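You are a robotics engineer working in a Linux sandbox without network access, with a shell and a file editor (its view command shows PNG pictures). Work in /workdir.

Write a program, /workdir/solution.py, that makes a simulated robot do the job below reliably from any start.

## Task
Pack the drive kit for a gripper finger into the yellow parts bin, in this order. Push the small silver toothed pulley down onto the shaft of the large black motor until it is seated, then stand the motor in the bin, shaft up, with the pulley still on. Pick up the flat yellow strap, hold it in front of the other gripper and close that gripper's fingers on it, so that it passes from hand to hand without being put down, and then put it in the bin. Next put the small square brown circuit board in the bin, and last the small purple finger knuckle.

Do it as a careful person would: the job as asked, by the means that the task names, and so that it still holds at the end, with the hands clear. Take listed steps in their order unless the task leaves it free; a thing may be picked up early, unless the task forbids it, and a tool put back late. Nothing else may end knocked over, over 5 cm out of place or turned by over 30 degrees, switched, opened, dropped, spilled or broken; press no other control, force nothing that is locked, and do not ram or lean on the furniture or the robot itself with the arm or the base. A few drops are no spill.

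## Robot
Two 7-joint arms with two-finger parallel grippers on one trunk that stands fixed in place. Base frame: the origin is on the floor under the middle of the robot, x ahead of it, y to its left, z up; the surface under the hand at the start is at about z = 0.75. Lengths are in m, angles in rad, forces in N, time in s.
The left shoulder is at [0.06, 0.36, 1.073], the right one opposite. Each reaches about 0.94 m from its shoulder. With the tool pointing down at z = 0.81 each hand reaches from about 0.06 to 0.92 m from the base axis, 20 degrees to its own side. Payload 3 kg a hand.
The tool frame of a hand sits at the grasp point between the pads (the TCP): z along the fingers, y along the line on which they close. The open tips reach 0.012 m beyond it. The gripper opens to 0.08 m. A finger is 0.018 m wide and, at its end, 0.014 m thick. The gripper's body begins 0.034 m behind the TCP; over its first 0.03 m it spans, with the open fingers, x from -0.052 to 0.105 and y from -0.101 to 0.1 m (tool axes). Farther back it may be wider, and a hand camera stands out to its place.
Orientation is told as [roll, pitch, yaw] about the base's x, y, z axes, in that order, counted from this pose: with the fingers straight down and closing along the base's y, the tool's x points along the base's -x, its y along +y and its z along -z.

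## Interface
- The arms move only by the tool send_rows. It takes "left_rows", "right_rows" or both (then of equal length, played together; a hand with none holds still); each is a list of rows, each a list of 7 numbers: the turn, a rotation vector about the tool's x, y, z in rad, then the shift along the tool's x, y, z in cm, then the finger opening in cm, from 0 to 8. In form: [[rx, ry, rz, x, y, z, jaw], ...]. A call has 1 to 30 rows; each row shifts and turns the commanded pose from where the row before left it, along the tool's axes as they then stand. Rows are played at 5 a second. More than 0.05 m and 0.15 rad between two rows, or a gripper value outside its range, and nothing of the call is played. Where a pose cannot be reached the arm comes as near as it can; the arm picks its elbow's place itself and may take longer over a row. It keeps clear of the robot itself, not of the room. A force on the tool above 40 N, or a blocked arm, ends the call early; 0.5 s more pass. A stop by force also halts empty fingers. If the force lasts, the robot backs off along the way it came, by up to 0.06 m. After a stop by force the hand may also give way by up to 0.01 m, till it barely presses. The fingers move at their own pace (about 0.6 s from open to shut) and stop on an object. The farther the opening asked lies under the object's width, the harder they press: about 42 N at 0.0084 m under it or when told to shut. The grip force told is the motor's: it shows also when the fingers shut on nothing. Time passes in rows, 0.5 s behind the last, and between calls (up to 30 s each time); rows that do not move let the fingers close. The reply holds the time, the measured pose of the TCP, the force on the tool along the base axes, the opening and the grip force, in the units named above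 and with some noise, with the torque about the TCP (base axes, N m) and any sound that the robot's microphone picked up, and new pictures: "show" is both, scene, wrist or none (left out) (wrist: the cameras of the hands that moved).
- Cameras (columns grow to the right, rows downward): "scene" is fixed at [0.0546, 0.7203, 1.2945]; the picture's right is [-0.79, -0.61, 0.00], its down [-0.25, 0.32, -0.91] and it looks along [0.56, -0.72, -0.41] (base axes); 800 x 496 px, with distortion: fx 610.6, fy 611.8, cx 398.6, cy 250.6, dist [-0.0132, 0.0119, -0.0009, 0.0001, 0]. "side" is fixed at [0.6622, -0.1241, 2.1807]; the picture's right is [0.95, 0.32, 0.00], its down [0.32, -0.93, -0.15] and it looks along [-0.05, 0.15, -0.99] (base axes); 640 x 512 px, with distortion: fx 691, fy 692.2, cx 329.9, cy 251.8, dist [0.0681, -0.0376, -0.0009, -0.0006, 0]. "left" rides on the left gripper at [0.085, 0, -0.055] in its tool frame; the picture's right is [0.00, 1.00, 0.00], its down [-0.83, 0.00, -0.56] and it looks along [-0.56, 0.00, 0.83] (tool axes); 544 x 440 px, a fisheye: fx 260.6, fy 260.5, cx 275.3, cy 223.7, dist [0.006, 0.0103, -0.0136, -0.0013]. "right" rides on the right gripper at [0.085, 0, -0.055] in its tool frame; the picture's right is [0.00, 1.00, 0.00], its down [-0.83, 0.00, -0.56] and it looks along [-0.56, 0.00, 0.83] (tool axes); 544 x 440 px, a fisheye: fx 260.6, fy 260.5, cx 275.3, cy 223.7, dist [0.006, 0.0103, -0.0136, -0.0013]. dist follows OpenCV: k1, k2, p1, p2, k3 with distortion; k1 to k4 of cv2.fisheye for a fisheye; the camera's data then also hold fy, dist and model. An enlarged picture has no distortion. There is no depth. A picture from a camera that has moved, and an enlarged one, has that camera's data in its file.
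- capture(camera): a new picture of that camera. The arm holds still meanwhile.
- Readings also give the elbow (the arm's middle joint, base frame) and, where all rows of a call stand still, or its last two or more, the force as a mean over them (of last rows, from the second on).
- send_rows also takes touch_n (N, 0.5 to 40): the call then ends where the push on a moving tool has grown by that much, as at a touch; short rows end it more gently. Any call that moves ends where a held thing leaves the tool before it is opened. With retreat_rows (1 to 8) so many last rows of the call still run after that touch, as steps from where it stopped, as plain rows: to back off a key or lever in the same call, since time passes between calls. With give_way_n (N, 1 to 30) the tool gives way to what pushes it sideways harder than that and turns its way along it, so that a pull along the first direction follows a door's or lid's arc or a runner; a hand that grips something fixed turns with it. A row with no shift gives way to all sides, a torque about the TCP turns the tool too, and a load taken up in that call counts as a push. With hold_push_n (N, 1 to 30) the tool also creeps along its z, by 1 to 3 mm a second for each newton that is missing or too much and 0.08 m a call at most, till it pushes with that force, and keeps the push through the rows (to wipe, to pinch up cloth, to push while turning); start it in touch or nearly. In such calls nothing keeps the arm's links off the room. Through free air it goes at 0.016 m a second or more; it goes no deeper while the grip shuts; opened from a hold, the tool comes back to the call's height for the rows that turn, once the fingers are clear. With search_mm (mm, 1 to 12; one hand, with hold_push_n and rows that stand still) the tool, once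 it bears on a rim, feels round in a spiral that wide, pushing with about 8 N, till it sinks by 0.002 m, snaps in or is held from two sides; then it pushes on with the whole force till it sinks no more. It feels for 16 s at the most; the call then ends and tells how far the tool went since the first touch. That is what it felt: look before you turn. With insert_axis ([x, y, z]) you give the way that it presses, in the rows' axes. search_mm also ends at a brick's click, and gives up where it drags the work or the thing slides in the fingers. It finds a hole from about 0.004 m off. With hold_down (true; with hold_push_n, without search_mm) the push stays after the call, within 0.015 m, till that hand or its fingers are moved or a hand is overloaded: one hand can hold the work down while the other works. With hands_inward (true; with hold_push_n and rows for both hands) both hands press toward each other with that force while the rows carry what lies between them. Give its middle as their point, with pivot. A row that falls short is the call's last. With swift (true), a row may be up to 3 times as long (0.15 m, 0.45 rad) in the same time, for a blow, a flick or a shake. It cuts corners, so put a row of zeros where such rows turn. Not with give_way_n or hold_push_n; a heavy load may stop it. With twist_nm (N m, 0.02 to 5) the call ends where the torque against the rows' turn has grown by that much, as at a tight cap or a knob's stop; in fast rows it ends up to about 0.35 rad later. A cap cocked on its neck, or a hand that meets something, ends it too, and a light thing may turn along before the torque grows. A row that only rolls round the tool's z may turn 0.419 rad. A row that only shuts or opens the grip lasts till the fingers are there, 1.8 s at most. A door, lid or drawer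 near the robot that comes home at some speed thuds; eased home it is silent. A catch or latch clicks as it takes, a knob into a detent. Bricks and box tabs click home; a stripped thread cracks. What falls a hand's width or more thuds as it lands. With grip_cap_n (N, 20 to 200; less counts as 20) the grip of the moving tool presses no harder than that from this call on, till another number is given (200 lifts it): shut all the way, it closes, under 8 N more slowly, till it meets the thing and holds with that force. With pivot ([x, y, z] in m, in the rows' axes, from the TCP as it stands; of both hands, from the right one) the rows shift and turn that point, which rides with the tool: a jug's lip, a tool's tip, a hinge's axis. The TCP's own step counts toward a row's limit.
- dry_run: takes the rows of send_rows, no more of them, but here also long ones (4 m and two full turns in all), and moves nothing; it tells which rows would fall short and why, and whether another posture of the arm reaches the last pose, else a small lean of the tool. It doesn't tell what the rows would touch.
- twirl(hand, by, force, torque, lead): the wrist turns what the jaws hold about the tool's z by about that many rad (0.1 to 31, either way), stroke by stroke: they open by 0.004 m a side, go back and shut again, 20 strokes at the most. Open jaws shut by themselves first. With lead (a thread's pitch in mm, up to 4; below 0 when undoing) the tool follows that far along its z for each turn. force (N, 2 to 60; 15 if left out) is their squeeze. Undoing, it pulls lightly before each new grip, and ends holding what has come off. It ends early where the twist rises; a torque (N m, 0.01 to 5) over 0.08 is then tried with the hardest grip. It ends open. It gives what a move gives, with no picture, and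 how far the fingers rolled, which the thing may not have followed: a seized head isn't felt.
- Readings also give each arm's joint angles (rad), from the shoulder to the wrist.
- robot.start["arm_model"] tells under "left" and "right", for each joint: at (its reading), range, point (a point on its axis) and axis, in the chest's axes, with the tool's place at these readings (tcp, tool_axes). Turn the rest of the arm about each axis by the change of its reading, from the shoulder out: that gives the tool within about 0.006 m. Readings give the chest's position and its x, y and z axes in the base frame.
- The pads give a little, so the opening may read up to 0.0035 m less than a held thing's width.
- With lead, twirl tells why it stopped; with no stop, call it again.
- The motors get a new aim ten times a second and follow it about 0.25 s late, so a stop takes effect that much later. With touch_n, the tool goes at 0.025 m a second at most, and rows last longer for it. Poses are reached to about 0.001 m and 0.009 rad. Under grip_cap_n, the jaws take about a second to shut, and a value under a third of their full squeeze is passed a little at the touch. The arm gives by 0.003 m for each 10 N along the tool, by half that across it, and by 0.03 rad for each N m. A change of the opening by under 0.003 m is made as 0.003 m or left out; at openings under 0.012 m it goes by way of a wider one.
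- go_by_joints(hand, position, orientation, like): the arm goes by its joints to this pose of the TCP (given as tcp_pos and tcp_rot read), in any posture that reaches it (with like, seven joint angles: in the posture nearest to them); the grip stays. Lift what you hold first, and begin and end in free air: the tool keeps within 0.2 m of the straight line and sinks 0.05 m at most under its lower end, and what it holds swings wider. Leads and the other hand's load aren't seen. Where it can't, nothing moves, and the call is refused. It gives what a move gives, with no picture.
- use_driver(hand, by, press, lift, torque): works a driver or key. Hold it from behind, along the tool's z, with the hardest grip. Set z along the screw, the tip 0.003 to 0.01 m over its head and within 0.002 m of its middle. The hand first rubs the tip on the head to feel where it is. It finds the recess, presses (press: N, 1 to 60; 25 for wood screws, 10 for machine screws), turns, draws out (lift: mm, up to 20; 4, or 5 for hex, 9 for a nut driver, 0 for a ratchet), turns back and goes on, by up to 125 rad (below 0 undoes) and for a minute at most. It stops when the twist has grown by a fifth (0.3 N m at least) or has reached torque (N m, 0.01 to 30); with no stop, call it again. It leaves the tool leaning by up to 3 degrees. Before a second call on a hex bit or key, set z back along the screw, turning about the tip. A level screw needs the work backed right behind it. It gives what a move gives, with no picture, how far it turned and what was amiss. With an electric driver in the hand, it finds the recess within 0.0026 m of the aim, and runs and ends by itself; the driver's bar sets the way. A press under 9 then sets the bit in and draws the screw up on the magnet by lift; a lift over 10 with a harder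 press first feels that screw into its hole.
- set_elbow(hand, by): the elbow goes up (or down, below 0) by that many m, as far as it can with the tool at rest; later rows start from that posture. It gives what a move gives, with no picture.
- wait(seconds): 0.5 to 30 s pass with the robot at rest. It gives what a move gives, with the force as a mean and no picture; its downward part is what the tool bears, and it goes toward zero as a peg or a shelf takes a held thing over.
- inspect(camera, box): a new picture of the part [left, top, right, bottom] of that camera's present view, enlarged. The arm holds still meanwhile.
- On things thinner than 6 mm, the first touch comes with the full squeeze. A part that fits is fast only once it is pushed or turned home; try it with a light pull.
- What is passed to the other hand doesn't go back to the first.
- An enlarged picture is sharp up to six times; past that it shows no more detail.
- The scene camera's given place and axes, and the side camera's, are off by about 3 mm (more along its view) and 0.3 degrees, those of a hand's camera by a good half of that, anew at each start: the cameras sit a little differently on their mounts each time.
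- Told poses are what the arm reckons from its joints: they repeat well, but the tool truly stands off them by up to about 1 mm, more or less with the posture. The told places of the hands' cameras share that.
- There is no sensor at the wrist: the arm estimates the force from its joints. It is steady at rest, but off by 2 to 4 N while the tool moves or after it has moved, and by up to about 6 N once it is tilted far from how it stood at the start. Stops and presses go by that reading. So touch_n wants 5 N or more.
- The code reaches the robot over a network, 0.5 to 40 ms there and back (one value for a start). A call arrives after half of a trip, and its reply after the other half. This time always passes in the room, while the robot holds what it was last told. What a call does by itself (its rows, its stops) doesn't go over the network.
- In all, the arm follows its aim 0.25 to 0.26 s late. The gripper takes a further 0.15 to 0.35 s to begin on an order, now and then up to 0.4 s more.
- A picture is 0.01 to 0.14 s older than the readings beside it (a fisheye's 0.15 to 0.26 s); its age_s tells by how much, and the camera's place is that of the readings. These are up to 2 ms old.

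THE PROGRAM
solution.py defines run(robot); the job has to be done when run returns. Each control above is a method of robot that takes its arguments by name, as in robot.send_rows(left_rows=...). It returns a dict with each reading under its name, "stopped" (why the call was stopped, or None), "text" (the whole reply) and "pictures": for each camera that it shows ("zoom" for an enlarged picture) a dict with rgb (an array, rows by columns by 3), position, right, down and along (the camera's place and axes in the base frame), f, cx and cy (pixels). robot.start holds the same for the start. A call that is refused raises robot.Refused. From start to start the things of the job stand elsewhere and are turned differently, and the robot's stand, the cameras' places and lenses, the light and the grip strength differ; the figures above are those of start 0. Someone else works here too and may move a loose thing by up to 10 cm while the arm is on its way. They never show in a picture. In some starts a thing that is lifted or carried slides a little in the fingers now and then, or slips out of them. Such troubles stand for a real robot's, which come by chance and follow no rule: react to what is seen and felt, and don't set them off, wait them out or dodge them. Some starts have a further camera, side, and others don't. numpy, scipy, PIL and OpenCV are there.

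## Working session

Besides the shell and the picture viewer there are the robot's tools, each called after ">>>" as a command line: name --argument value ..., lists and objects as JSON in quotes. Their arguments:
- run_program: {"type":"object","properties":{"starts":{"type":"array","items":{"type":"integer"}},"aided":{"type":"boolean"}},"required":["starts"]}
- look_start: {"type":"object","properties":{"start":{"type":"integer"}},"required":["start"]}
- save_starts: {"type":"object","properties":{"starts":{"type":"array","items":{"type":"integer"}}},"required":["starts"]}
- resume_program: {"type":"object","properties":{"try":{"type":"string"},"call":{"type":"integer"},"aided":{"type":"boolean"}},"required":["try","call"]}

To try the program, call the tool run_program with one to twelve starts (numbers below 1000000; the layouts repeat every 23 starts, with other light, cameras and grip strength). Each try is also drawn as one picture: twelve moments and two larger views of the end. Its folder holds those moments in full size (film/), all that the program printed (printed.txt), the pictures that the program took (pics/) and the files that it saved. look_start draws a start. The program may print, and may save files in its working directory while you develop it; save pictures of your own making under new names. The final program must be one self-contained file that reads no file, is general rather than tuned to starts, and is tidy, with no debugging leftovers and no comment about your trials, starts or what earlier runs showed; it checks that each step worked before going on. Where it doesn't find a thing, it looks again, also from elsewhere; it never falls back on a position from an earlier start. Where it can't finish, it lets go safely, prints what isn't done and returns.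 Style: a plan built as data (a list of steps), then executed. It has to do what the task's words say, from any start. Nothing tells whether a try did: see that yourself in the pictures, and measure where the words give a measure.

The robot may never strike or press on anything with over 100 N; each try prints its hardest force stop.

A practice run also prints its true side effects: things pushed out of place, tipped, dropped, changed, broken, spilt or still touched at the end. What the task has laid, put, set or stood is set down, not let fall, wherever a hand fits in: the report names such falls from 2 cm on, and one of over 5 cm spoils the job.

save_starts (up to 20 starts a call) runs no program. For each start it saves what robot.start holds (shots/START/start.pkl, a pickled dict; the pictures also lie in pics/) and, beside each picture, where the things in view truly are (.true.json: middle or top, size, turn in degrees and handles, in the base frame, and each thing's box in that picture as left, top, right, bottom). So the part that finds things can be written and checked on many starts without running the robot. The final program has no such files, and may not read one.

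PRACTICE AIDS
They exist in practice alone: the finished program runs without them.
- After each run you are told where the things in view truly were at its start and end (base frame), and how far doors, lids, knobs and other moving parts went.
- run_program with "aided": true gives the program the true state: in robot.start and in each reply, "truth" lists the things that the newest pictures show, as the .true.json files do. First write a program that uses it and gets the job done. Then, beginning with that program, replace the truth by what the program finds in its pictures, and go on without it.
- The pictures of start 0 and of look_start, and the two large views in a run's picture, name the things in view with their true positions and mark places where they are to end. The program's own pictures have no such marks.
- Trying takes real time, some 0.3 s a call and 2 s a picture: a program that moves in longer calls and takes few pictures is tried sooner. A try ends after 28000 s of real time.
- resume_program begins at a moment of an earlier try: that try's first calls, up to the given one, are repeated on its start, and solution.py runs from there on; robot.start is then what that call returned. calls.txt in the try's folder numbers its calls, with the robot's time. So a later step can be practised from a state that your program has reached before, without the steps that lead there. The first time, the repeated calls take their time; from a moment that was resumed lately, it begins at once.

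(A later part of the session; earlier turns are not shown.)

```bash
cd /workdir && cat src/b_view.py
```

```text
# ---------------------------------------------------------------- pictures

FINGER_ROW = 285                # in a hand camera's whole picture, the fingers hide what is below this row
BODY_EDGE = (0.02, 0, -0.032)   # in the tool's frame: past this edge the gripper's body hides a load


def ramp(value, zero, one):
    return np.clip((value - zero) / (one - zero), 0, 1)


class View:
    """A hand camera's picture, whole or enlarged, with its colours taken relative to the bench's."""

    def __init__(self, picture, tint=None, correction=(0, 0, 0)):
        self.position = np.add(picture["position"], correction)
        self.axes = np.array([picture["right"], picture["down"], picture["along"]])
        self.f = picture["f"]
        self.scale = np.array([picture["f"], picture.get("fy", picture["f"])])
        self.centre = np.array([picture["cx"], picture["cy"]])
        self.fisheye = picture["dist"] if picture.get("model") == "fisheye" else None
        self.size = np.array(picture["rgb"].shape[1::-1])
        self.limit = self.size - 1 if self.fisheye is None else np.array([self.size[0] - 1, FINGER_ROW])
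        red, green, blue = np.log(cv2.GaussianBlur(picture["rgb"].astype(np.float32), (0, 0), 0.7) + 4).transpose(2, 0, 1)
        if tint is None:
            pixels = self.project(grid(np.arange(0.45, 0.85, 0.01), np.arange(-0.4, 0.4, 0.01), [TABLE]))
            u, v = pixels[self.shows(pixels)].astype(int).T
            tint = np.median((red - green)[v, u]), np.median((blue - green)[v, u])
        self.tint = tint
        self.red, self.blue = red - green - tint[0], blue - green - tint[1]
        bench = (abs(self.red) < 0.05) & (abs(self.blue) < 0.12)
        self.light = green - np.median(green[bench] if bench.mean() > 0.05 else green)

    def project(self, points):
        x, y, z = np.moveaxis((points - self.position) @ self.axes.T, -1, 0)
        if self.fisheye is None:
            spread = 1 / np.maximum(z, 1e-4)
        else:
            radius = np.maximum(np.hypot(x, y), 1e-9)
            angle = np.arctan2(radius, z)
            spread = np.polyval([*self.fisheye[::-1], 1], np.minimum(angle, 1.3) ** 2) * angle / radius
        return self.centre + self.scale * np.stack([x * spread, y * spread], -1)

    def shows(self, pixels):
        """Whether these pixels lie in the picture, clear of the fingers."""
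        return ((pixels >= 0) & (pixels <= self.limit)).all(-1)

    def read(self, image, points):
        """The values of an image of this view where it shows these points; 0 outside it."""
        return sample(image, self.project(points))

    @functools.lru_cache(maxsize=32)
    def looks(self, kind):
        """How much each pixel has this kind of look, from 0 to 1 (but for "bright" and "dark")."""
        return LOOKS[kind](self.red, self.blue, self.light).astype(np.float32)


LOOKS = {
    "bench": lambda red, blue, light: ramp(abs(red), 0.11, 0.05) * ramp(abs(blue), 0.32, 0.18) * ramp(light, -0.9, -0.6),
    "shaded bench": lambda red, blue, light: ramp(abs(red), 0.15, 0.07) * ramp(abs(blue), 0.45, 0.25) * ramp(light, -1.3, -0.9),
    "yellow": lambda red, blue, light: ramp(blue, -0.15, -0.5) * ramp(abs(red), 0.25, 0.15) * ramp(light, -1.7, -1.2),
    "brown": lambda red, blue, light: ramp(red, 0.035, 0.095) * ramp(blue, 0.25, 0.1) * ramp(blue, -0.6, -0.4),
    "purple": lambda red, blue, light: ramp(blue, 0.1, 0.45) * ramp(red + 0.2 * blue, -0.1, 0.0),
    "grey": lambda red, blue, light: ramp(red, -0.05, -0.19) * ramp(blue, -0.05, 0.1),
    "silver": lambda red, blue, light: ramp(red, -0.05, -0.19) * ramp(blue, -0.05, 0.1) * ramp(light, -1.0, -0.6),
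    "bright": lambda red, blue, light: light / 0.6,
    "dark": lambda red, blue, light: -light / 0.6,
}


def sample(image, pixels):
    """An image's values at these pixels; 0 outside it."""
    return ndimage.map_coordinates(image, np.moveaxis(pixels[..., ::-1], -1, 0), order=1)


def bench_extent(views):
    """The near and far corners (x, y) of the bench's top."""
    spots = grid(np.arange(0.1, 1.4, 0.01), np.arange(-1.2, 1.2, 0.01), [TABLE])[:, :, 0]
    votes = sum(view.read(view.looks("bench"), spots) for view in views) > len(views) / 4
    labels, _ = ndimage.label(ndimage.binary_opening(votes, np.ones((5, 5))))
    top = spots[labels == np.bincount(labels[labels > 0]).argmax()][:, :2]
    return top.min(0) + 0.01, top.max(0) - 0.01


# ---------------------------------------------------------------- finding things

def circle(radius, z, x=0.0, count=32):
    angles = np.arange(count) * 2 * np.pi / count
    return np.column_stack([x + radius * np.cos(angles), radius * np.sin(angles), np.full(count, z)])


def corners(name):
    x, y, z = SIZE[name]
    return grid((-x / 2, x / 2), (-y / 2, y / 2), (0, z)).reshape(-1, 3)


MOTOR_PLATE = np.array([(sx * a, sy * b, PLATE_TOP) for sx in (-1, 1) for sy in (-1, 1)
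                        for a, b in ((0.0277, 0.0195), (0.0195, 0.0277))])
PULLEY_TOP, PULLEY_BORE = circle(0.0087, 0.016), circle(0.004, 0.016)
PULLEY = np.vstack([PULLEY_TOP, circle(0.0087, 0)])
TOPPLED = frame(0.008, 0, 0.00885, pitch=-np.pi / 2)  # the pulley's frame in a lying one's: its teeth are toward -x
LYING_PULLEY = carry(TOPPLED, PULLEY)
STRAP = np.vstack([circle(0.004, z, x) + (0, y, 0) for x in (-0.043, 0.043) for y in (-0.0047, 0.0047) for z in (0, 0.004)])
KNUCKLE = np.vstack([circle(0.007, z, x) for x in (-0.009, 0.009) for z in (0, 0.012)])

# The outlines by which a thing is measured on the bench: points whose hull shows in a picture, and the look inside it.
OUTLINES = {
    "bin": [(corners("bin"), "yellow")],
    "motor": [(MOTOR_PLATE, "grey"), (circle(BOSS_RADIUS, BOSS_TOP), "bright")],
    "pulley": [(PULLEY_TOP, "silver"), (PULLEY_BORE, "dark")],
    "lying pulley": [(LYING_PULLEY[LYING_PULLEY[:, 2] > 0.0135], "silver"), (LYING_PULLEY, None)],
    "strap": [(STRAP, "yellow")],
    "board": [(np.clip(corners("board"), (-1, -1, 0.001), (1, 1, 0.003)), "brown")],
    "knuckle": [(KNUCKLE, "purple")],
}
# The edges by which it is measured between the fingers, whatever lies behind it.
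EDGES = {
    "pulley": [PULLEY_TOP, PULLEY_BORE, PULLEY],
    "strap": [STRAP, STRAP, *[circle(0.0023, 0.004, x) for x in (-0.039, -0.0234, 0.0234, 0.039)]],
    "board": [np.maximum(corners("board"), (-1, -1, 0.0022))],
    "knuckle": [KNUCKLE, *[circle(0.0036, 0.012, x) for x in (-0.009, 0.009)]],
}
SYMMETRY = {"bin": 2, "motor": 4, "pulley": 36, "lying pulley": 1, "strap": 2, "board": 2, "knuckle": 2}


def spot(name, views, low, high, floor=TABLE):
    """Candidates for a thing between two corners (x, y), best first, as (score, frame).

    The views are laid over each other as seen from straight above, at the height of the thing's
    top; a candidate is where its shape has its colour within and bare bench round about.
    """
    points, kind = OUTLINES[name][0]
    cell = 0.004 if name == "bin" else 0.002
    height = BIN_FRONT - 0.01 if name == "bin" else points[:, 2].max()
    spots = grid(np.arange(low[0], high[0], cell), np.arange(low[1], high[1], cell), [floor + height])[:, :, 0]
    count, own, around = np.zeros((3, *spots.shape[:2]), np.float32)
    for view in views:
        pixels = view.project(spots)
        shown = view.shows(pixels)
        count += shown
        own += shown * sample(view.looks(kind), pixels)
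        around += shown * sample(view.looks("shaded bench"), pixels)
    own, around = (own, around) / np.maximum(count, min(3, len(views)))
    if name == "bin":
        own = ramp(own, 0.65, 0.9)  # its tall walls overlap only where it truly stands
    half = int(np.linalg.norm(points[:, :2], axis=1).max() / cell) + 9
    yaws = np.arange(0, 2 * np.pi / SYMMETRY[name] - 1e-6, np.pi / 18)
    scores = []
    for yaw in yaws:
        shape = np.zeros((2 * half + 1, 2 * half + 1), np.uint8)
        hull = cv2.convexHull((carry(frame(yaw=yaw), points)[:, 1::-1] / cell + half).round().astype(np.int32))
        outside = ndimage.distance_transform_edt(cv2.fillConvexPoly(shape, hull, 1) == 0)
        ring = (outside > 2) & (outside < 7)
        inner, ring_own, ring_bare = [cv2.filter2D(image, -1, mask / np.float32(mask.sum()), borderType=cv2.BORDER_CONSTANT)
                                      for image, mask in ((own, shape), (own, ring), (around, ring))]
        scores.append((inner - ring_own) * (0.3 + 0.7 * ring_bare))
    best = np.max(scores, 0)
    peaks = np.argwhere((best == ndimage.maximum_filter(best, half)) & (best > 0.08))
    found = [(best[i, j], frame(*spots[i, j, :2], floor, yaws[np.argmax(np.array(scores)[:, i, j])])) for i, j in peaks]
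    return sorted(found, key=lambda candidate: -candidate[0])[:4]


def contrast(view, points, kind, band):
    """How clearly a view shows the hull of these points as an edge, judged over a band that wide.

    The inside should have this kind of look; without a kind, any change of colour counts.
    """
    hull = cv2.convexHull(view.project(points).astype(np.float32))[:, 0].astype(float)
    sides = np.roll(hull, -1, 0) - hull
    lengths = np.linalg.norm(sides, axis=1) + 1e-9
    along = (np.arange(96) + 0.5) / 96 * lengths.sum()
    side = np.searchsorted(np.cumsum(lengths), along)
    direction = sides[side] / lengths[side, None]
    edge = hull[side] + direction * (along - (np.cumsum(lengths) - lengths)[side])[:, None]
    reach = max(1.5, band * view.f / np.linalg.norm(points.mean(0) - view.position))
    outward = direction[:, ::-1] * (1, -1) * reach * np.array([0.2, 0.6, 1.0])[:, None, None]
    images = [view.looks(kind)] if kind else [view.light, view.red, view.blue]
    steps = np.array([(sample(image, edge - outward) - sample(image, edge + outward)).mean(0) for image in images])
    step = steps[0] if kind else np.tanh(np.linalg.norm(steps.T * (2, 4, 3), axis=1))
    shown = view.shows(edge - outward[-1]) & view.shows(edge + outward[-1])
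    return np.clip(step, -1, 1) * shown, shown


def match(name, views, pose, band):
    """How well the views show the thing's outlines at this pose, from 0 to 1."""
    parts = [contrast(view, carry(pose, points), kind, band) for view in views for points, kind in OUTLINES[name]]
    steps, shown = np.sum(parts, (0, 2))
    return steps / max(shown, 48 * len(OUTLINES[name]))


def climb(score, starts, bands):
    """The lengths that make score(lengths, band) highest, as (score, lengths).

    They are sought from the best few starts, and from the coarse bands to the fine.
    """
    results = []
    for best in sorted(np.array(starts, float), key=lambda start: score(start, bands[0]))[-3:]:
        for band in bands:
            result = optimize.minimize(lambda lengths: -score(lengths, band), best, method="Nelder-Mead",
                                       options={"initial_simplex": best + band * np.eye(len(best) + 1, len(best), -1),
                                                "xatol": band / 20, "fatol": 1e-3})
            best = result.x
        results.append((-result.fun, best))
    return max(results, key=lambda result: result[0])


def nudged(name, pose, lengths):
    """A standing thing's frame, shifted by two lengths and turned till its end has gone the third."""
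    return pose @ frame(*lengths[:2], yaw=2 * lengths[2] / max(SIZE[name][:2]))


def refine(name, views, guess, bands):
    """Shift and turn a standing thing till its outlines fit. Gives (match, frame)."""
    starts = [(0, 0, 0)]
    if name == "board":  # so nearly square that the guess may be a quarter turn off
        starts.append((0, 0, np.pi / 4 * SIZE[name][1]))
    fit, best = climb(lambda lengths, band: match(name, views, nudged(name, guess, lengths), band), starts, bands)
    return fit, nudged(name, guess, best)


def ribbing(view, pulley):
    """How clearly a close view shows streaks where a pulley in this frame has its teeth, from 0 to 1."""
    x, y, _ = carry(inverse(pulley), view.position)
    teeth = np.array([circle(0.008, z, count=96)[:21] for z in np.linspace(0.009, 0.014, 8)])
    light = view.read(view.light, carry(pulley @ frame(yaw=np.arctan2(y, x) - np.pi * 10 / 48), teeth))
    return np.tanh(4 * (abs(np.diff(light.mean(0))).mean() - 0.5 * abs(np.diff(light, axis=0)).mean()))


def measure(name, view, guess):
    """Fit a thing to a close view of it. Gives (match, frame)."""
    def score(lengths, band):
        pose = nudged(name, guess, lengths)
        return match(name, [view], pose, band) + ribbing(view, pose @ TOPPLED)

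    if name == "lying pulley":
        shifts, turns = (-0.003, 0, 0.003), np.arange(24) * np.pi / 24 * SIZE[name][1]
        pose = nudged(name, guess, climb(score, grid(shifts, shifts, turns).reshape(-1, 3), (0.002, 0.001))[1])
    else:
        _, pose = refine(name, [view], guess, (0.003, 0.0015, 0.0007))
    return match(name, [view], pose, 0.002), pose


def refine_held(view, pose, load):
    """A load's frame in the tool's, as the hand's own camera shows it. Gives (match, frame)."""
    name, held = load
    lever = max(0.02, SIZE[name][0] / 2)
    view.limit[1] = min(view.limit[1], view.project(carry(pose, BODY_EDGE))[1])

    def slid(lengths):
        return about((0, 0, 0.008), frame(*lengths[:3], *lengths[3:] / lever)) @ held

    def score(lengths, band):
        parts = [contrast(view, carry(pose @ slid(lengths), points), None, band) for points in EDGES[name]]
        steps, shown = np.mean(parts, (0, 2))
        return steps / max(shown, 0.5) - 2000 * np.square(lengths[[0, 1, 3]]).sum()

    swings = int(0.17 * lever / 0.0015)
    starts = grid((-0.002, 0, 0.002), [0], np.arange(-2, 5) * 0.0015, [0], np.arange(-swings, swings + 1) * 0.0015)
    fit, best = climb(score, starts.reshape(-1, 5), (0.0016, 0.0008, 0.0004))
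    return fit, slid(best)


# The outline that a finger's dark pad shows to the hand's camera, with the jaws wide open.
PAD = np.array([(6.6, 40, 11.4), (6.6, 50.4, 11.1), (6.6, 50.9, -2.9), (-10.8, 49.6, -4.1), (-10.8, 41.4, -3.5),
                (-6.6, 40.6, -6.2), (-6.6, 40.2, 11.2)]) / 1000


def mount_error(view, pose):
    """How far a camera truly sits from its told place, in the tool's axes, judged by the open fingers."""
    view = copy.copy(view)
    view.limit = view.size - 1
    return climb(lambda error, band: sum(contrast(view, carry(pose, pad - error), "dark", band)[0].mean()
                                         for pad in (PAD, PAD * (1, -1, 1))), [(0, 0, 0)], (0.003, 0.001))[1]


def face_bin(views, pose):
    """Turn a bin's frame so that -y is its open end, where the views see past the low wall."""
    gap = grid(np.linspace(-0.045, 0.045, 7), [-0.114], np.linspace(BIN_FRONT + 0.02, 0.115, 3)).reshape(-1, 3)

    def openness(candidate):
        pixels = [view.project(carry(candidate, gap)) for view in views]
        return sum((view.shows(px) * (1 - sample(view.looks("yellow"), px))).sum() for view, px in zip(views, pixels))

    return max(pose, pose @ frame(yaw=np.pi), key=openness)


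def find(name, views):
    """The frame of a thing on the bench as the survey's views show it, or None."""
    found = []
    for score, guess in spot(name, views, (0.3, -0.6), (0.95, 0.62)):
        fit, pose = refine(name, views, guess, (0.008, 0.003) if name == "bin" else (0.003,))
        found.append((score + fit, face_bin(views, pose) if name == "bin" else pose))
    score, pose = max(found, key=lambda candidate: candidate[0], default=(0, None))
    return pose if score > 0.5 else None


def bin_stays(view, pose):
    """Whether the yellow in a view still has the outline that the bin would have at this pose."""
    ground = carry(pose, grid(*[np.arange(-0.36, 0.36, 0.005)] * 2, [0.0])).reshape(-1, 3)
    ground = ground[view.shows(view.project(ground))]
    yellow, bench = [view.read(view.looks(kind), ground) for kind in ("yellow", "bench")]
    solids = np.array([*BOXES["bin"], ((-0.074, -0.117, 0), (0.074, 0.117, BIN_FRONT))])

    def misfit(lengths):
        local = inverse(nudged("bin", pose, lengths))
        eye = carry(local, view.position)
        spans = np.sort((solids - eye)[..., None] / (carry(local, ground) - eye).T, 1)
        hidden = (spans[:, 0].max(1) < spans[:, 1].min(1)).any(0)
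        return np.where(hidden, bench, yellow).sum() / max(yellow.sum(), 1)

    if misfit((0, 0, 0)) < 0.085:
        return True
    fit, best = climb(lambda lengths, _: -misfit(lengths), [(0, 0, 0)], (0.015,))
    return fit > -0.25 and np.linalg.norm(best) < 0.01


def shows_upside_down(view, pulley):
    """Whether a close view shows the teeth of a pulley in this frame where its hub should be."""
    return ribbing(view, pulley @ frame(z=SIZE["pulley"][2], pitch=np.pi)) > max(0.1, ribbing(view, pulley))


def shows_pulley_on(view, motor):
    """Whether a close view shows the pulley's top round the end of the motor's shaft."""
    def score(shift, band):
        return contrast(view, carry(motor @ frame(*shift, SEAT), PULLEY_TOP), None, band)[0].mean()

    fit, shift = climb(score, [(0, 0)], (0.001, 0.0005))
    return fit > 0.42 and np.linalg.norm(shift) < 0.0025


def shows_strap_at(view, pose):
    """Whether a close view shows the strap, which is darker than the bin's floor, at about this pose."""
    def score(lengths, band):
        return np.tanh(6 * contrast(view, carry(nudged("strap", pose, lengths), STRAP), "dark", band)[0]).mean()

    starts = grid(np.linspace(-0.015, 0.015, 5), np.linspace(-0.021, 0.021, 15), np.linspace(-0.012, 0.012, 7))
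    return climb(score, starts.reshape(-1, 3), (0.003, 0.0015))[0] > 0.45


def shows_colour_in(view, pose, name):
    """Whether a good share of a thing's colour shows on the floor of the bin at this pose."""
    cell = 0.002
    floor = carry(pose, grid(np.arange(-0.068, 0.069, cell), np.arange(-0.108, 0.109, cell), [2 * BIN_FLOOR]))
    area = (view.read(view.looks(OUTLINES[name][0][1]), floor) * view.shows(view.project(floor))).sum() * cell ** 2
    return area > 0.13 * SIZE[name][0] * SIZE[name][1]
```

```bash
cd /workdir && cat src/c_room.py
```

```text
# ---------------------------------------------------------------- the room

class Room:
    """Where the known things are, and how far it is to everything else on the bench."""

    CELL = 0.008
    CORNER = np.array([0.25, -0.85, TABLE + CELL / 2])
    CELLS = (100, 205, 58)

    def __init__(self):
        self.things = {}
        self.gap = np.ones(self.CELLS, np.float32)
        self.bumps = []  # where a fingertip met something that the pictures had not shown
        self.near_edge = None

    def place(self, name, pose):
        """Note where a thing is, or with None that this is not known. What is in the bin goes with it."""
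        if name == "bin" and name in self.things:
            if pose is not None:
                for packed in [other for other in self.things if other != name and self.in_bin(other)]:
                    self.things[packed] = pose @ inverse(self.things[name]) @ self.things[packed]
                self.things[name] = pose
        elif pose is None:
            self.things.pop(name, None)
        else:
            self.things[name] = pose

    def in_bin(self, name):
        if name not in self.things or "bin" not in self.things:
            return False
        x, y, _ = np.abs(carry(inverse(self.things["bin"]), self.things[name][:3, 3]))
        return x < SIZE["bin"][0] / 2 and y < SIZE["bin"][1] / 2

    def uncarved(self, view, points):
        """Those of the cells' middles through which a view sees no bare bench nor, above its rim, the bin."""
        bench = view.looks("bench") > 0.5
        low, high = [ndimage.distance_transform_edt(bare) for bare in (bench, bench | (view.looks("yellow") > 0.5))]
        kept = []
        for part in np.array_split(points, 16):
            pixels = view.project(part)
            depth = np.where(part[:, 2] > TABLE + SIZE["bin"][2] + self.CELL, sample(high, pixels), sample(low, pixels))
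            reach = 0.5 * self.CELL * view.f / np.linalg.norm(part - view.position, axis=1)
            kept.append(part[depth <= np.maximum(reach, 1.5)])
        return np.concatenate(kept)

    def map_obstacles(self, views):
        """Carve away all space through which bare bench is seen; what remains is in the way."""
        points = grid(*[np.arange(count, dtype=np.float32) * self.CELL for count in self.CELLS]).reshape(-1, 3)
        points += self.CORNER
        for view in views:
            points = self.uncarved(view, points)

        for name, pose in self.things.items():
            x, y, _ = SIZE[name]
            top = SIZE[name][2] + min(x, y, 0.04)
            distance = box_distance(carry(inverse(pose), points), (-x / 2, -y / 2, 0), (x / 2, y / 2, top))
            points = points[distance > (0.018 if name in ("bin", "motor") else 0.008)]

        # What is left is real if it hides bench from several views, and stands on it or hides it from many.
        near, far = bench_extent(views)
        self.near_edge = near[0]
        witnesses = np.zeros(self.CELLS, int)
        cells = tuple(((points - self.CORNER) / self.CELL).round().astype(int).T)
        for view in views:
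            offset = points - view.position
            behind = view.position[:2] + offset[:, :2] * (TABLE - view.position[2]) / np.minimum(offset[:, 2:], -1e-3)
            witnesses[cells] += ((behind > near) & (behind < far)).all(1) & view.shows(view.project(points))
        sure = witnesses >= 7
        sure[:, :, 0] = witnesses[:, :, 0] >= 3
        solid = ndimage.binary_propagation(sure, np.ones((3, 3, 3)), witnesses >= 3)
        self.gap = (ndimage.distance_transform_edt(~solid) - 0.5).astype(np.float32) * self.CELL

    def distance(self, points, ignore=()):
        """How far each of these points is from the nearest obstacle, the table aside."""
        flat = points.reshape(-1, 3)
        result = ndimage.map_coordinates(self.gap, ((flat - self.CORNER) / self.CELL).T, order=1, mode="nearest")
        for name, pose in self.things.items():
            if name not in ignore:
                close = np.linalg.norm(flat - pose[:3, 3], axis=1) < np.linalg.norm(SIZE[name]) + 0.06
                local = carry(inverse(pose), flat[close])
                nearest = np.min([box_distance(local, *box) for box in BOXES[name]], 0)
                result[close] = np.minimum(result[close], nearest)
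        for bump in self.bumps:
            result = np.minimum(result, np.linalg.norm(flat - bump, axis=1) - 0.005)
        return result.reshape(points.shape[:-1])

    def clearance(self, poses, surface, ignore=()):
        """The clearance of a hand's surface at each of these poses."""
        return self.distance(np.array([carry(pose, surface) for pose in poses]), ignore).min(1)

    def arm_clearance(self, arm, joints):
        return self.distance(arm.forearm(joints)).min(1) - 0.06

    def cluttered_length(self, corners):
        """How much of the way through these points leads over things that stand on the bench."""
        beneath = np.linspace(corners[:-1], corners[1:], 20) * (1, 1, 0) + (0, 0, TABLE + self.CELL / 2)
        return (self.distance(beneath) < 0.05).mean(0) @ np.linalg.norm(beneath[-1] - beneath[0], axis=1)

    def route(self, arm, goal):
        """A short path to the goal that keeps clear of everything and, if it can, keeps a load over bare bench."""
        start, end = arm.coordinates(arm.pose), arm.coordinates(goal)
        surface = arm.surface()[::3]
        detours = [(x, y) for x in (0.42, 0.52, 0.62) for y in np.linspace(start[1], end[1], 3)]
        detours += [(x + dx, y + dy) for x, y in (start[:2], end[:2])
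                    for dx, dy in ((-0.12, 0), (-0.09, 0.09), (-0.09, -0.09), (0, 0.12), (0, -0.12))]
        options = [[end]]
        for height in max(start[2], end[2]) + np.array([0, 0.04, 0.08, 0.14, 0.22, 0.30]):
            up, over = np.r_[start[:2], height, start[3:]], np.r_[end[:2], height, end[3:]]
            options.append([up, over, end])
            for spot in detours:
                turn = [np.r_[spot, height, start[3:]], np.r_[spot, height, end[3:]]]
                options.append([up, *turn, over, end])
                options.append([np.r_[spot, start[2:]], *turn, np.r_[spot, end[2:]], end])
        edge = min(start[0], end[0], self.near_edge + 0.05)

        def cost(stops):
            corners = np.array([start, *stops])[:, :3]
            effort = np.linalg.norm(np.diff(corners, axis=0), axis=1).sum() + 0.02 * len(stops)
            if not arm.load:
                return effort
            return effort + (corners[:, 0].min() < edge) + 3 * self.cluttered_length(corners)

        options.sort(key=cost)
        at_start, at_end = self.clearance([arm.pose, goal], surface)
        best, best_margin = None, -ROOMY + TIGHT
        for stops in options:
            path = arm.path(stops)
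            wanted = np.minimum(at_start + 0.1 * np.linalg.norm(path[:, :3, 3] - start[:3], axis=1),
                                at_end + 0.1 * np.linalg.norm(path[:, :3, 3] - end[:3], axis=1)) - 0.004
            wanted = np.clip(wanted, min(TIGHT, at_start, at_end), ROOMY)
            clear = self.clearance(path, surface)
            margin = (clear - wanted).min()
            if margin <= best_margin or clear.min() < min(TIGHT, at_start, at_end) - 0.002:
                continue
            joints = arm.track(path)
            if joints is None:
                continue
            links = self.arm_clearance(arm, joints)
            margin = min(margin, links.min() - min(0.01, links[0] - 0.004, links[-1] - 0.004))
            if margin >= 0:
                return path
            if margin > best_margin:
                best, best_margin = path, margin
        if best is None:
            raise Trouble(f"the {arm.name} hand has no clear way")
        return best

    def bin_relief(self, cells, margin):
        """Over these spots of the bin's frame, the height of what lies within the margin."""
        relief = np.full(cells.shape[:-1], BIN_FLOOR)
        for name in ("bin", "motor"):
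            if name in self.things:
                place = inverse(self.things["bin"]) @ self.things[name]
                local = carry(inverse(place), cells)[..., :2]
                for low, high in BOXES[name]:
                    under = box_distance(local, low[:2], high[:2]) < margin
                    relief[under] = np.maximum(relief[under], place[2, 3] + high[2] + 0.001)
        return relief


# ---------------------------------------------------------------- choosing grasps and places

ROCK = np.radians(27)
ROCKING = about((-0.009, 0, FINGERTIP), frame(pitch=ROCK))  # the hand leans over a corner of its fingertips
TIPPED = frame(z=0.0107, pitch=np.radians(68)) @ frame(z=-0.00885)  # a lying pulley, raised till it settles on its hub


class Grip:
    """A way to hold a thing: the tool's frame in the thing's, and the width between the pads.

    The height is that of the fingertips over the thing's foot. With a shift, the thing juts out away
    from the camera. A flat thing gives the pads little to hold; a rocked grip turns it deeper in.
    """

    def __init__(self, name, yaw, width, height, shift=0.0, pitch=0.0, cost=0.0, rocked=False):
        self.name, self.width, self.rocked = name, width, rocked
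        self.style = (width, height, shift, pitch, rocked)
        self.opening = min(OPEN, width + 0.018)
        self.cost = cost + (1 if name in ("motor", "lying pulley") else 6) * abs(pitch)
        self.pose = frame(yaw=yaw) @ tool(-shift, 0, height + FINGERTIP * np.cos(pitch) + 0.009 * abs(np.sin(pitch)), pitch=pitch)
        self.last_pose = self.pose @ ROCKING if rocked else self.pose
        turned = rocked * (ROCK - 0.009 * np.sin(ROCK) / (shift + SIZE[name][0] / 2))
        self.load = name, about((0, 0, FINGERTIP - 0.002), frame(pitch=-turned)) @ inverse(self.pose)
        self.firm = rocked or SIZE[name][2] - height > 2 * SHALLOW


def grips(name):
    """The ways to take a thing off the table."""
    length, width, _ = SIZE[name]
    halves, quarters = (0, np.pi), np.arange(4) * np.pi / 2
    all_sides = list(zip(quarters, (width, length) * 2))
    pitches = np.radians([0, 12, -12, 24])
    if name == "pulley":
        return [Grip(name, yaw, width, height, pitch=pitch, cost=cost) for yaw in np.arange(24) * np.pi / 12
                for pitch in pitches[:3] for height, cost in ((0.004, 0), (0.007, 0.5))]
    if name == "lying pulley":
        tipping = Grip(name, 0, width, 0.001, 0.005, np.radians(-22))
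        return [tipping, *[Grip(name, *side, 0.002, pitch=pitch, cost=0.5) for side in all_sides for pitch in pitches]]
    if name == "motor":
        return [Grip(name, yaw, width, 0.035, shift, pitch, cost) for yaw in quarters
                for pitch in np.radians([0, 8, 16, -15]) for shift, cost in ((0, 0), (0.01, 0.5))]
    if name == "knuckle":
        return [Grip(name, yaw, width, 0.0015, pitch=pitch) for yaw in halves for pitch in pitches]
    if name == "strap":
        sides = [(yaw, width) for yaw in halves]
        rocked, plain = ((0, 0), (0.018, 0.1), (0.034, 0.3)), (0, 0.018, -0.018, 0.034, -0.034)
    else:
        sides = all_sides
        rocked, plain = ((0.011, 0), (0.006, 0.5)), (0, 0.007)
    return ([Grip(name, *side, 0, shift, cost=cost, rocked=True) for side in sides for shift, cost in rocked]
            + [Grip(name, *side, 0, shift, pitch, 1.5 + 10 * abs(shift)) for side in sides for shift in plain for pitch in pitches])


def presses(name, top, pitches, shift=0.0):
    """The ways to set the shut fingertips, or in a leaning hand their lower edge, on a thing's top."""
    return [Grip(name, yaw, 0.0, top, shift + 0.009 * np.sign(pitch) * np.cos(pitch) - FINGERTIP * np.sin(pitch),
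                 pitch, 5 * abs(pitch))
            for yaw in np.arange(24) * np.pi / 12 for pitch in np.radians(pitches)]


def way_out(room, name, hand):
    """The best shift for dragging a thing into the open, under a shut hand at this pose."""
    place = room.things[name]
    points = np.vstack([carry(place, SURFACE[name]), carry(hand, hand_points(0.0))[::3]])
    shifts = [shift for shift in circle(0.06, 0) if place[0, 3] + shift[0] > room.near_edge + 0.05]

    def room_along(shift):
        clear = np.array([room.distance(points + share * shift, (name,)).min() for share in np.linspace(0, 1, 13)])
        return np.minimum(clear, ROOMY).mean() + 3 * clear.min()

    return max(shifts, key=room_along, default=(0.06, 0, 0))


def approach_cost(room, arm, poses, surfaces, ignore, hover=HOVER):
    """What it costs to come straight down to each of these poses; infinite where it cannot be done."""
    joints, cost = arm.postures(poses)
    cost = np.maximum(cost, arm.postures([raised(pose, hover) for pose in poses])[1])
    cost[[carry(pose, GRIPPER)[:, 2].min() < TABLE + TIGHT for pose in poses]] = np.inf
    links = room.arm_clearance(arm, joints)
    for i in np.nonzero(np.isfinite(cost))[0]:
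        way = [raised(poses[i], height) for height in np.linspace(0, hover, 6)]
        clear = min(room.clearance(way, surfaces[i], ignore).min(), links[i] + 0.01)
        cost[i] += 2 * max(0, 1 - clear / 0.02) ** 2 + 4 * max(0, 1 - clear / TIGHT) if clear > 0.003 else np.inf
    return cost


def best_grasp(room, arms, place, choices, onward):
    """The best (cost, arm, grip) for a thing at this place, or (inf, None, None).

    onward(arm, grip) tells the cost of the next move. Without it the thing is only to be shifted.
    """
    poses = [place @ pose for grip in choices for pose in (grip.pose, grip.last_pose)]
    surfaces = [hand_points(opening) for grip in choices for opening in (grip.opening, grip.width)]
    options = []
    for arm in arms:
        costs = approach_cost(room, arm, poses, surfaces, (choices[0].name,)).reshape(-1, 2).max(1)
        for cost, grip in zip(costs, choices):
            ready = alike(arm.pose, raised(place @ grip.pose, HOVER), 0.012, 0.15)
            options.append((cost + grip.cost + 0.4 * (not ready) + 4 * (bool(onward) and not grip.firm), arm, grip))
    best = np.inf, None, None
    for cost, arm, grip in sorted(options, key=lambda option: option[0]):
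        if cost + 0.3 < best[0] and cost + (onward(arm, grip) if onward else 0) < best[0]:
            best = cost + (onward(arm, grip) if onward else 0), arm, grip
    return best


def remembered(onward):
    """The same costs of the next move, worked out only once for grips that differ by their yaw alone."""
    known = {}

    def cost(arm, grip):
        if (arm, grip.style) not in known:
            known[arm, grip.style] = onward(arm, grip)
        return known[arm, grip.style]

    return onward and cost


def free_spots(room, name):
    """The roomiest frames on the table before the robot for putting a thing down, each as (cost, frame)."""
    spots = grid(room.near_edge + np.arange(0.1, 0.35, 0.06), np.arange(-0.3, 0.31, 0.06), [TABLE]).reshape(-1, 3)
    space = room.distance(spots + (0, 0, 0.01), (name,)) - max(SIZE[name]) / 2
    costs = np.where(space > 0.02, abs(spots[:, 1]) + 10 * np.maximum(0, 0.08 - space), np.inf)
    return [(costs[i], frame(*spots[i], yaw=yaw)) for i in np.argsort(costs)[:20] if np.isfinite(costs[i])
            for yaw in np.arange(0, 2 * np.pi / SYMMETRY[name] - 1e-6, np.pi / 4)]


def handy_spots(room, arms, name, onward):
    """The free spots, each with the cost of taking the thing from there and going on with it."""
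    choices = [grip for grip in grips(name) if grip.cost < 0.4]
    return [(0.3 * cost + best_grasp(room, arms, spot, choices, onward)[0], spot) for cost, spot in free_spots(room, name)]


def table_place(room, arm, load, opening, spots):
    """The best of these spots (cost, frame) for putting a load down, as (cost, frame)."""
    name, held = load
    turns = np.arange(0, 2 * np.pi - 1e-6, 2 * np.pi / min(SYMMETRY[name], 4))
    spots = [(cost, spot @ frame(yaw=yaw)) for cost, spot in spots for yaw in turns]
    if not spots:
        return np.inf, None
    goals = [spot @ inverse(held) for _, spot in spots]
    costs = approach_cost(room, arm, goals, [hand_points(opening, load)] * len(goals), (name,))
    costs += [cost + 0.1 * turn_between(arm.pose, goal) for (cost, _), goal in zip(spots, goals)]
    return costs.min(), spots[costs.argmin()][1]


def shaft_place(room, arm, load):
    """The best tool pose with the pulley seated on the shaft, as (cost, pose)."""
    seat = carry(room.things["motor"], (0, 0, SEAT))
    goals = [frame(*seat, yaw=yaw) @ inverse(load[1]) for yaw in np.arange(24) * np.pi / 12]
    costs = approach_cost(room, arm, goals, [hand_points(0.034)] * len(goals), ("motor", "pulley"), 0.06)
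    costs += [0.3 * turn_between(arm.pose, goal) for goal in goals]
    return costs.min(), goals[costs.argmin()]


def bin_lookout(room, arm):
    """The best pose from which a hand's camera sees all of the bin's floor, as (cost, pose)."""
    stands = [tool(x, y, z, pitch=pitch) for y in (0, -0.04, 0.04)
              for x, z, pitch in ((0.055, 0.19, 0.3), (0.075, 0.20, 0.0), (0.04, 0.20, 0.0))]
    poses = [room.things["bin"] @ frame(yaw=yaw) @ stand for yaw in (0, np.pi) for stand in stands]
    costs = approach_cost(room, arm, poses, [arm.surface()] * len(poses), (), 0.0)
    costs += [turn_between(arm.pose, pose) + 10 * np.linalg.norm((arm.pose - pose)[:3, 3]).round(1) + 0.1 * (i % len(stands))
              for i, pose in enumerate(poses)]
    return costs.min(), poses[costs.argmin()]


def bin_hover(pose):
    """The pose straight above this one from which a hand goes down into the bin."""
    return raised(pose, TABLE + SIZE["bin"][2] + 0.08 - pose[2, 3])


def release_opening(width):
    return min(OPEN, width + 0.012)


def bin_place(room, arm, load, width):
    """The best tool pose for letting go of a load that wide in the bin, as (cost, pose), or (inf, None).

    The hand's width only fits along the bin, with the camera hanging outside a side wall. The motor
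    is set down upright, against a side and halfway back, which leaves room for the hand beside it.
    For the small things the hand leans, so as to bring them as near to the floor as it can.
    """
    name, held = load
    hand = hand_points(release_opening(width))
    hand = hand[hand[:, 2] > -0.135]
    if name == "motor":
        level = inverse(held)
        level[:3, 3] = 0
        leans = [(0.0, frame(yaw=-yaw_of(level @ FINGERS_DOWN)) @ level)]
    else:
        leans = [(pitch + abs(roll), tool(pitch=pitch, roll=roll)) for pitch in np.radians(range(0, 31, 6))
                 for roll in np.radians(range(-15, 16, 5))]
    cells = grid(np.arange(-0.2, 0.2, 0.001), np.arange(-0.22, 0.22, 0.001), [0.0])[:, :, 0]
    beneath = [(inverse(room.things[other]) @ room.things["bin"], BOXES[other][0])
               for other in ("strap", "board") if room.in_bin(other)]
    options = {1: [], -1: []}
    for margin, penalty in ((0.009, 0.0), (0.007, 0.3), (0.005, 1.2)):
        relief = room.bin_relief(cells, margin)

        def lowest(points, places):
            index = ((places[:, None, :2] - cells[0, 0, :2] + points[:, :2]) * 1000 + 0.5).astype(int)
            return (relief[index[..., 0], index[..., 1]] - points[:, 2]).max(1)

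        for side, (lean, turn) in itertools.product(options, leans):
            turn = frame(yaw=np.pi * (side < 0)) @ turn
            body = carry(turn @ held, SURFACE[name])
            resting = BIN_FLOOR - body[:, 2].min()
            places = grid(side * np.arange(-0.06, -0.005, 0.003), np.arange(-0.084, 0.002, 0.004), [0.0]).reshape(-1, 3)
            places = places[lowest(body, places) < resting + 0.001]
            places[:, 2] = np.maximum(lowest(carry(turn, hand), places), resting)
            if name == "motor":
                costs = 10 * (0.06 - abs(places[:, 0]) - places[:, 1]) + 150 * np.maximum(0, -0.018 - places[:, 1])
                costs[places[:, 2] > resting + 0.0005] = np.inf
            else:
                feet = places + body.mean(0) - (0, 0, SIZE[name][2] / 2)
                falls = feet[:, 2] - BIN_FLOOR
                for local, (low, high) in beneath:
                    falls -= high[2] * (box_distance(carry(local, feet)[:, :2], low[:2], high[:2]) == 0)
                costs = np.where(falls < 0.04, 0.5 * lean + 30 * falls + 200 * np.maximum(0, falls - 0.017), np.inf)
            options[side] += [(penalty + cost, place, turn) for cost, place in zip(costs, places) if cost < np.inf]

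    options = [option for some in options.values() for option in sorted(some, key=lambda option: option[0])[:400]]
    if not options:
        return np.inf, None
    poses = [room.things["bin"] @ frame(*place) @ turn for _, place, turn in options]
    costs = [option[0] for option in options] + arm.postures(poses)[1]
    whole = hand_points(release_opening(width), load)
    for i in np.argsort(costs)[:np.isfinite(costs).sum()][:300:2]:
        extra = approach_cost(room, arm, [poses[i]], [whole], tuple(room.things), (bin_hover(poses[i]) - poses[i])[2, 3])[0]
        if np.isfinite(extra):
            return options[i][0] + extra, poses[i]
    return np.inf, None
```

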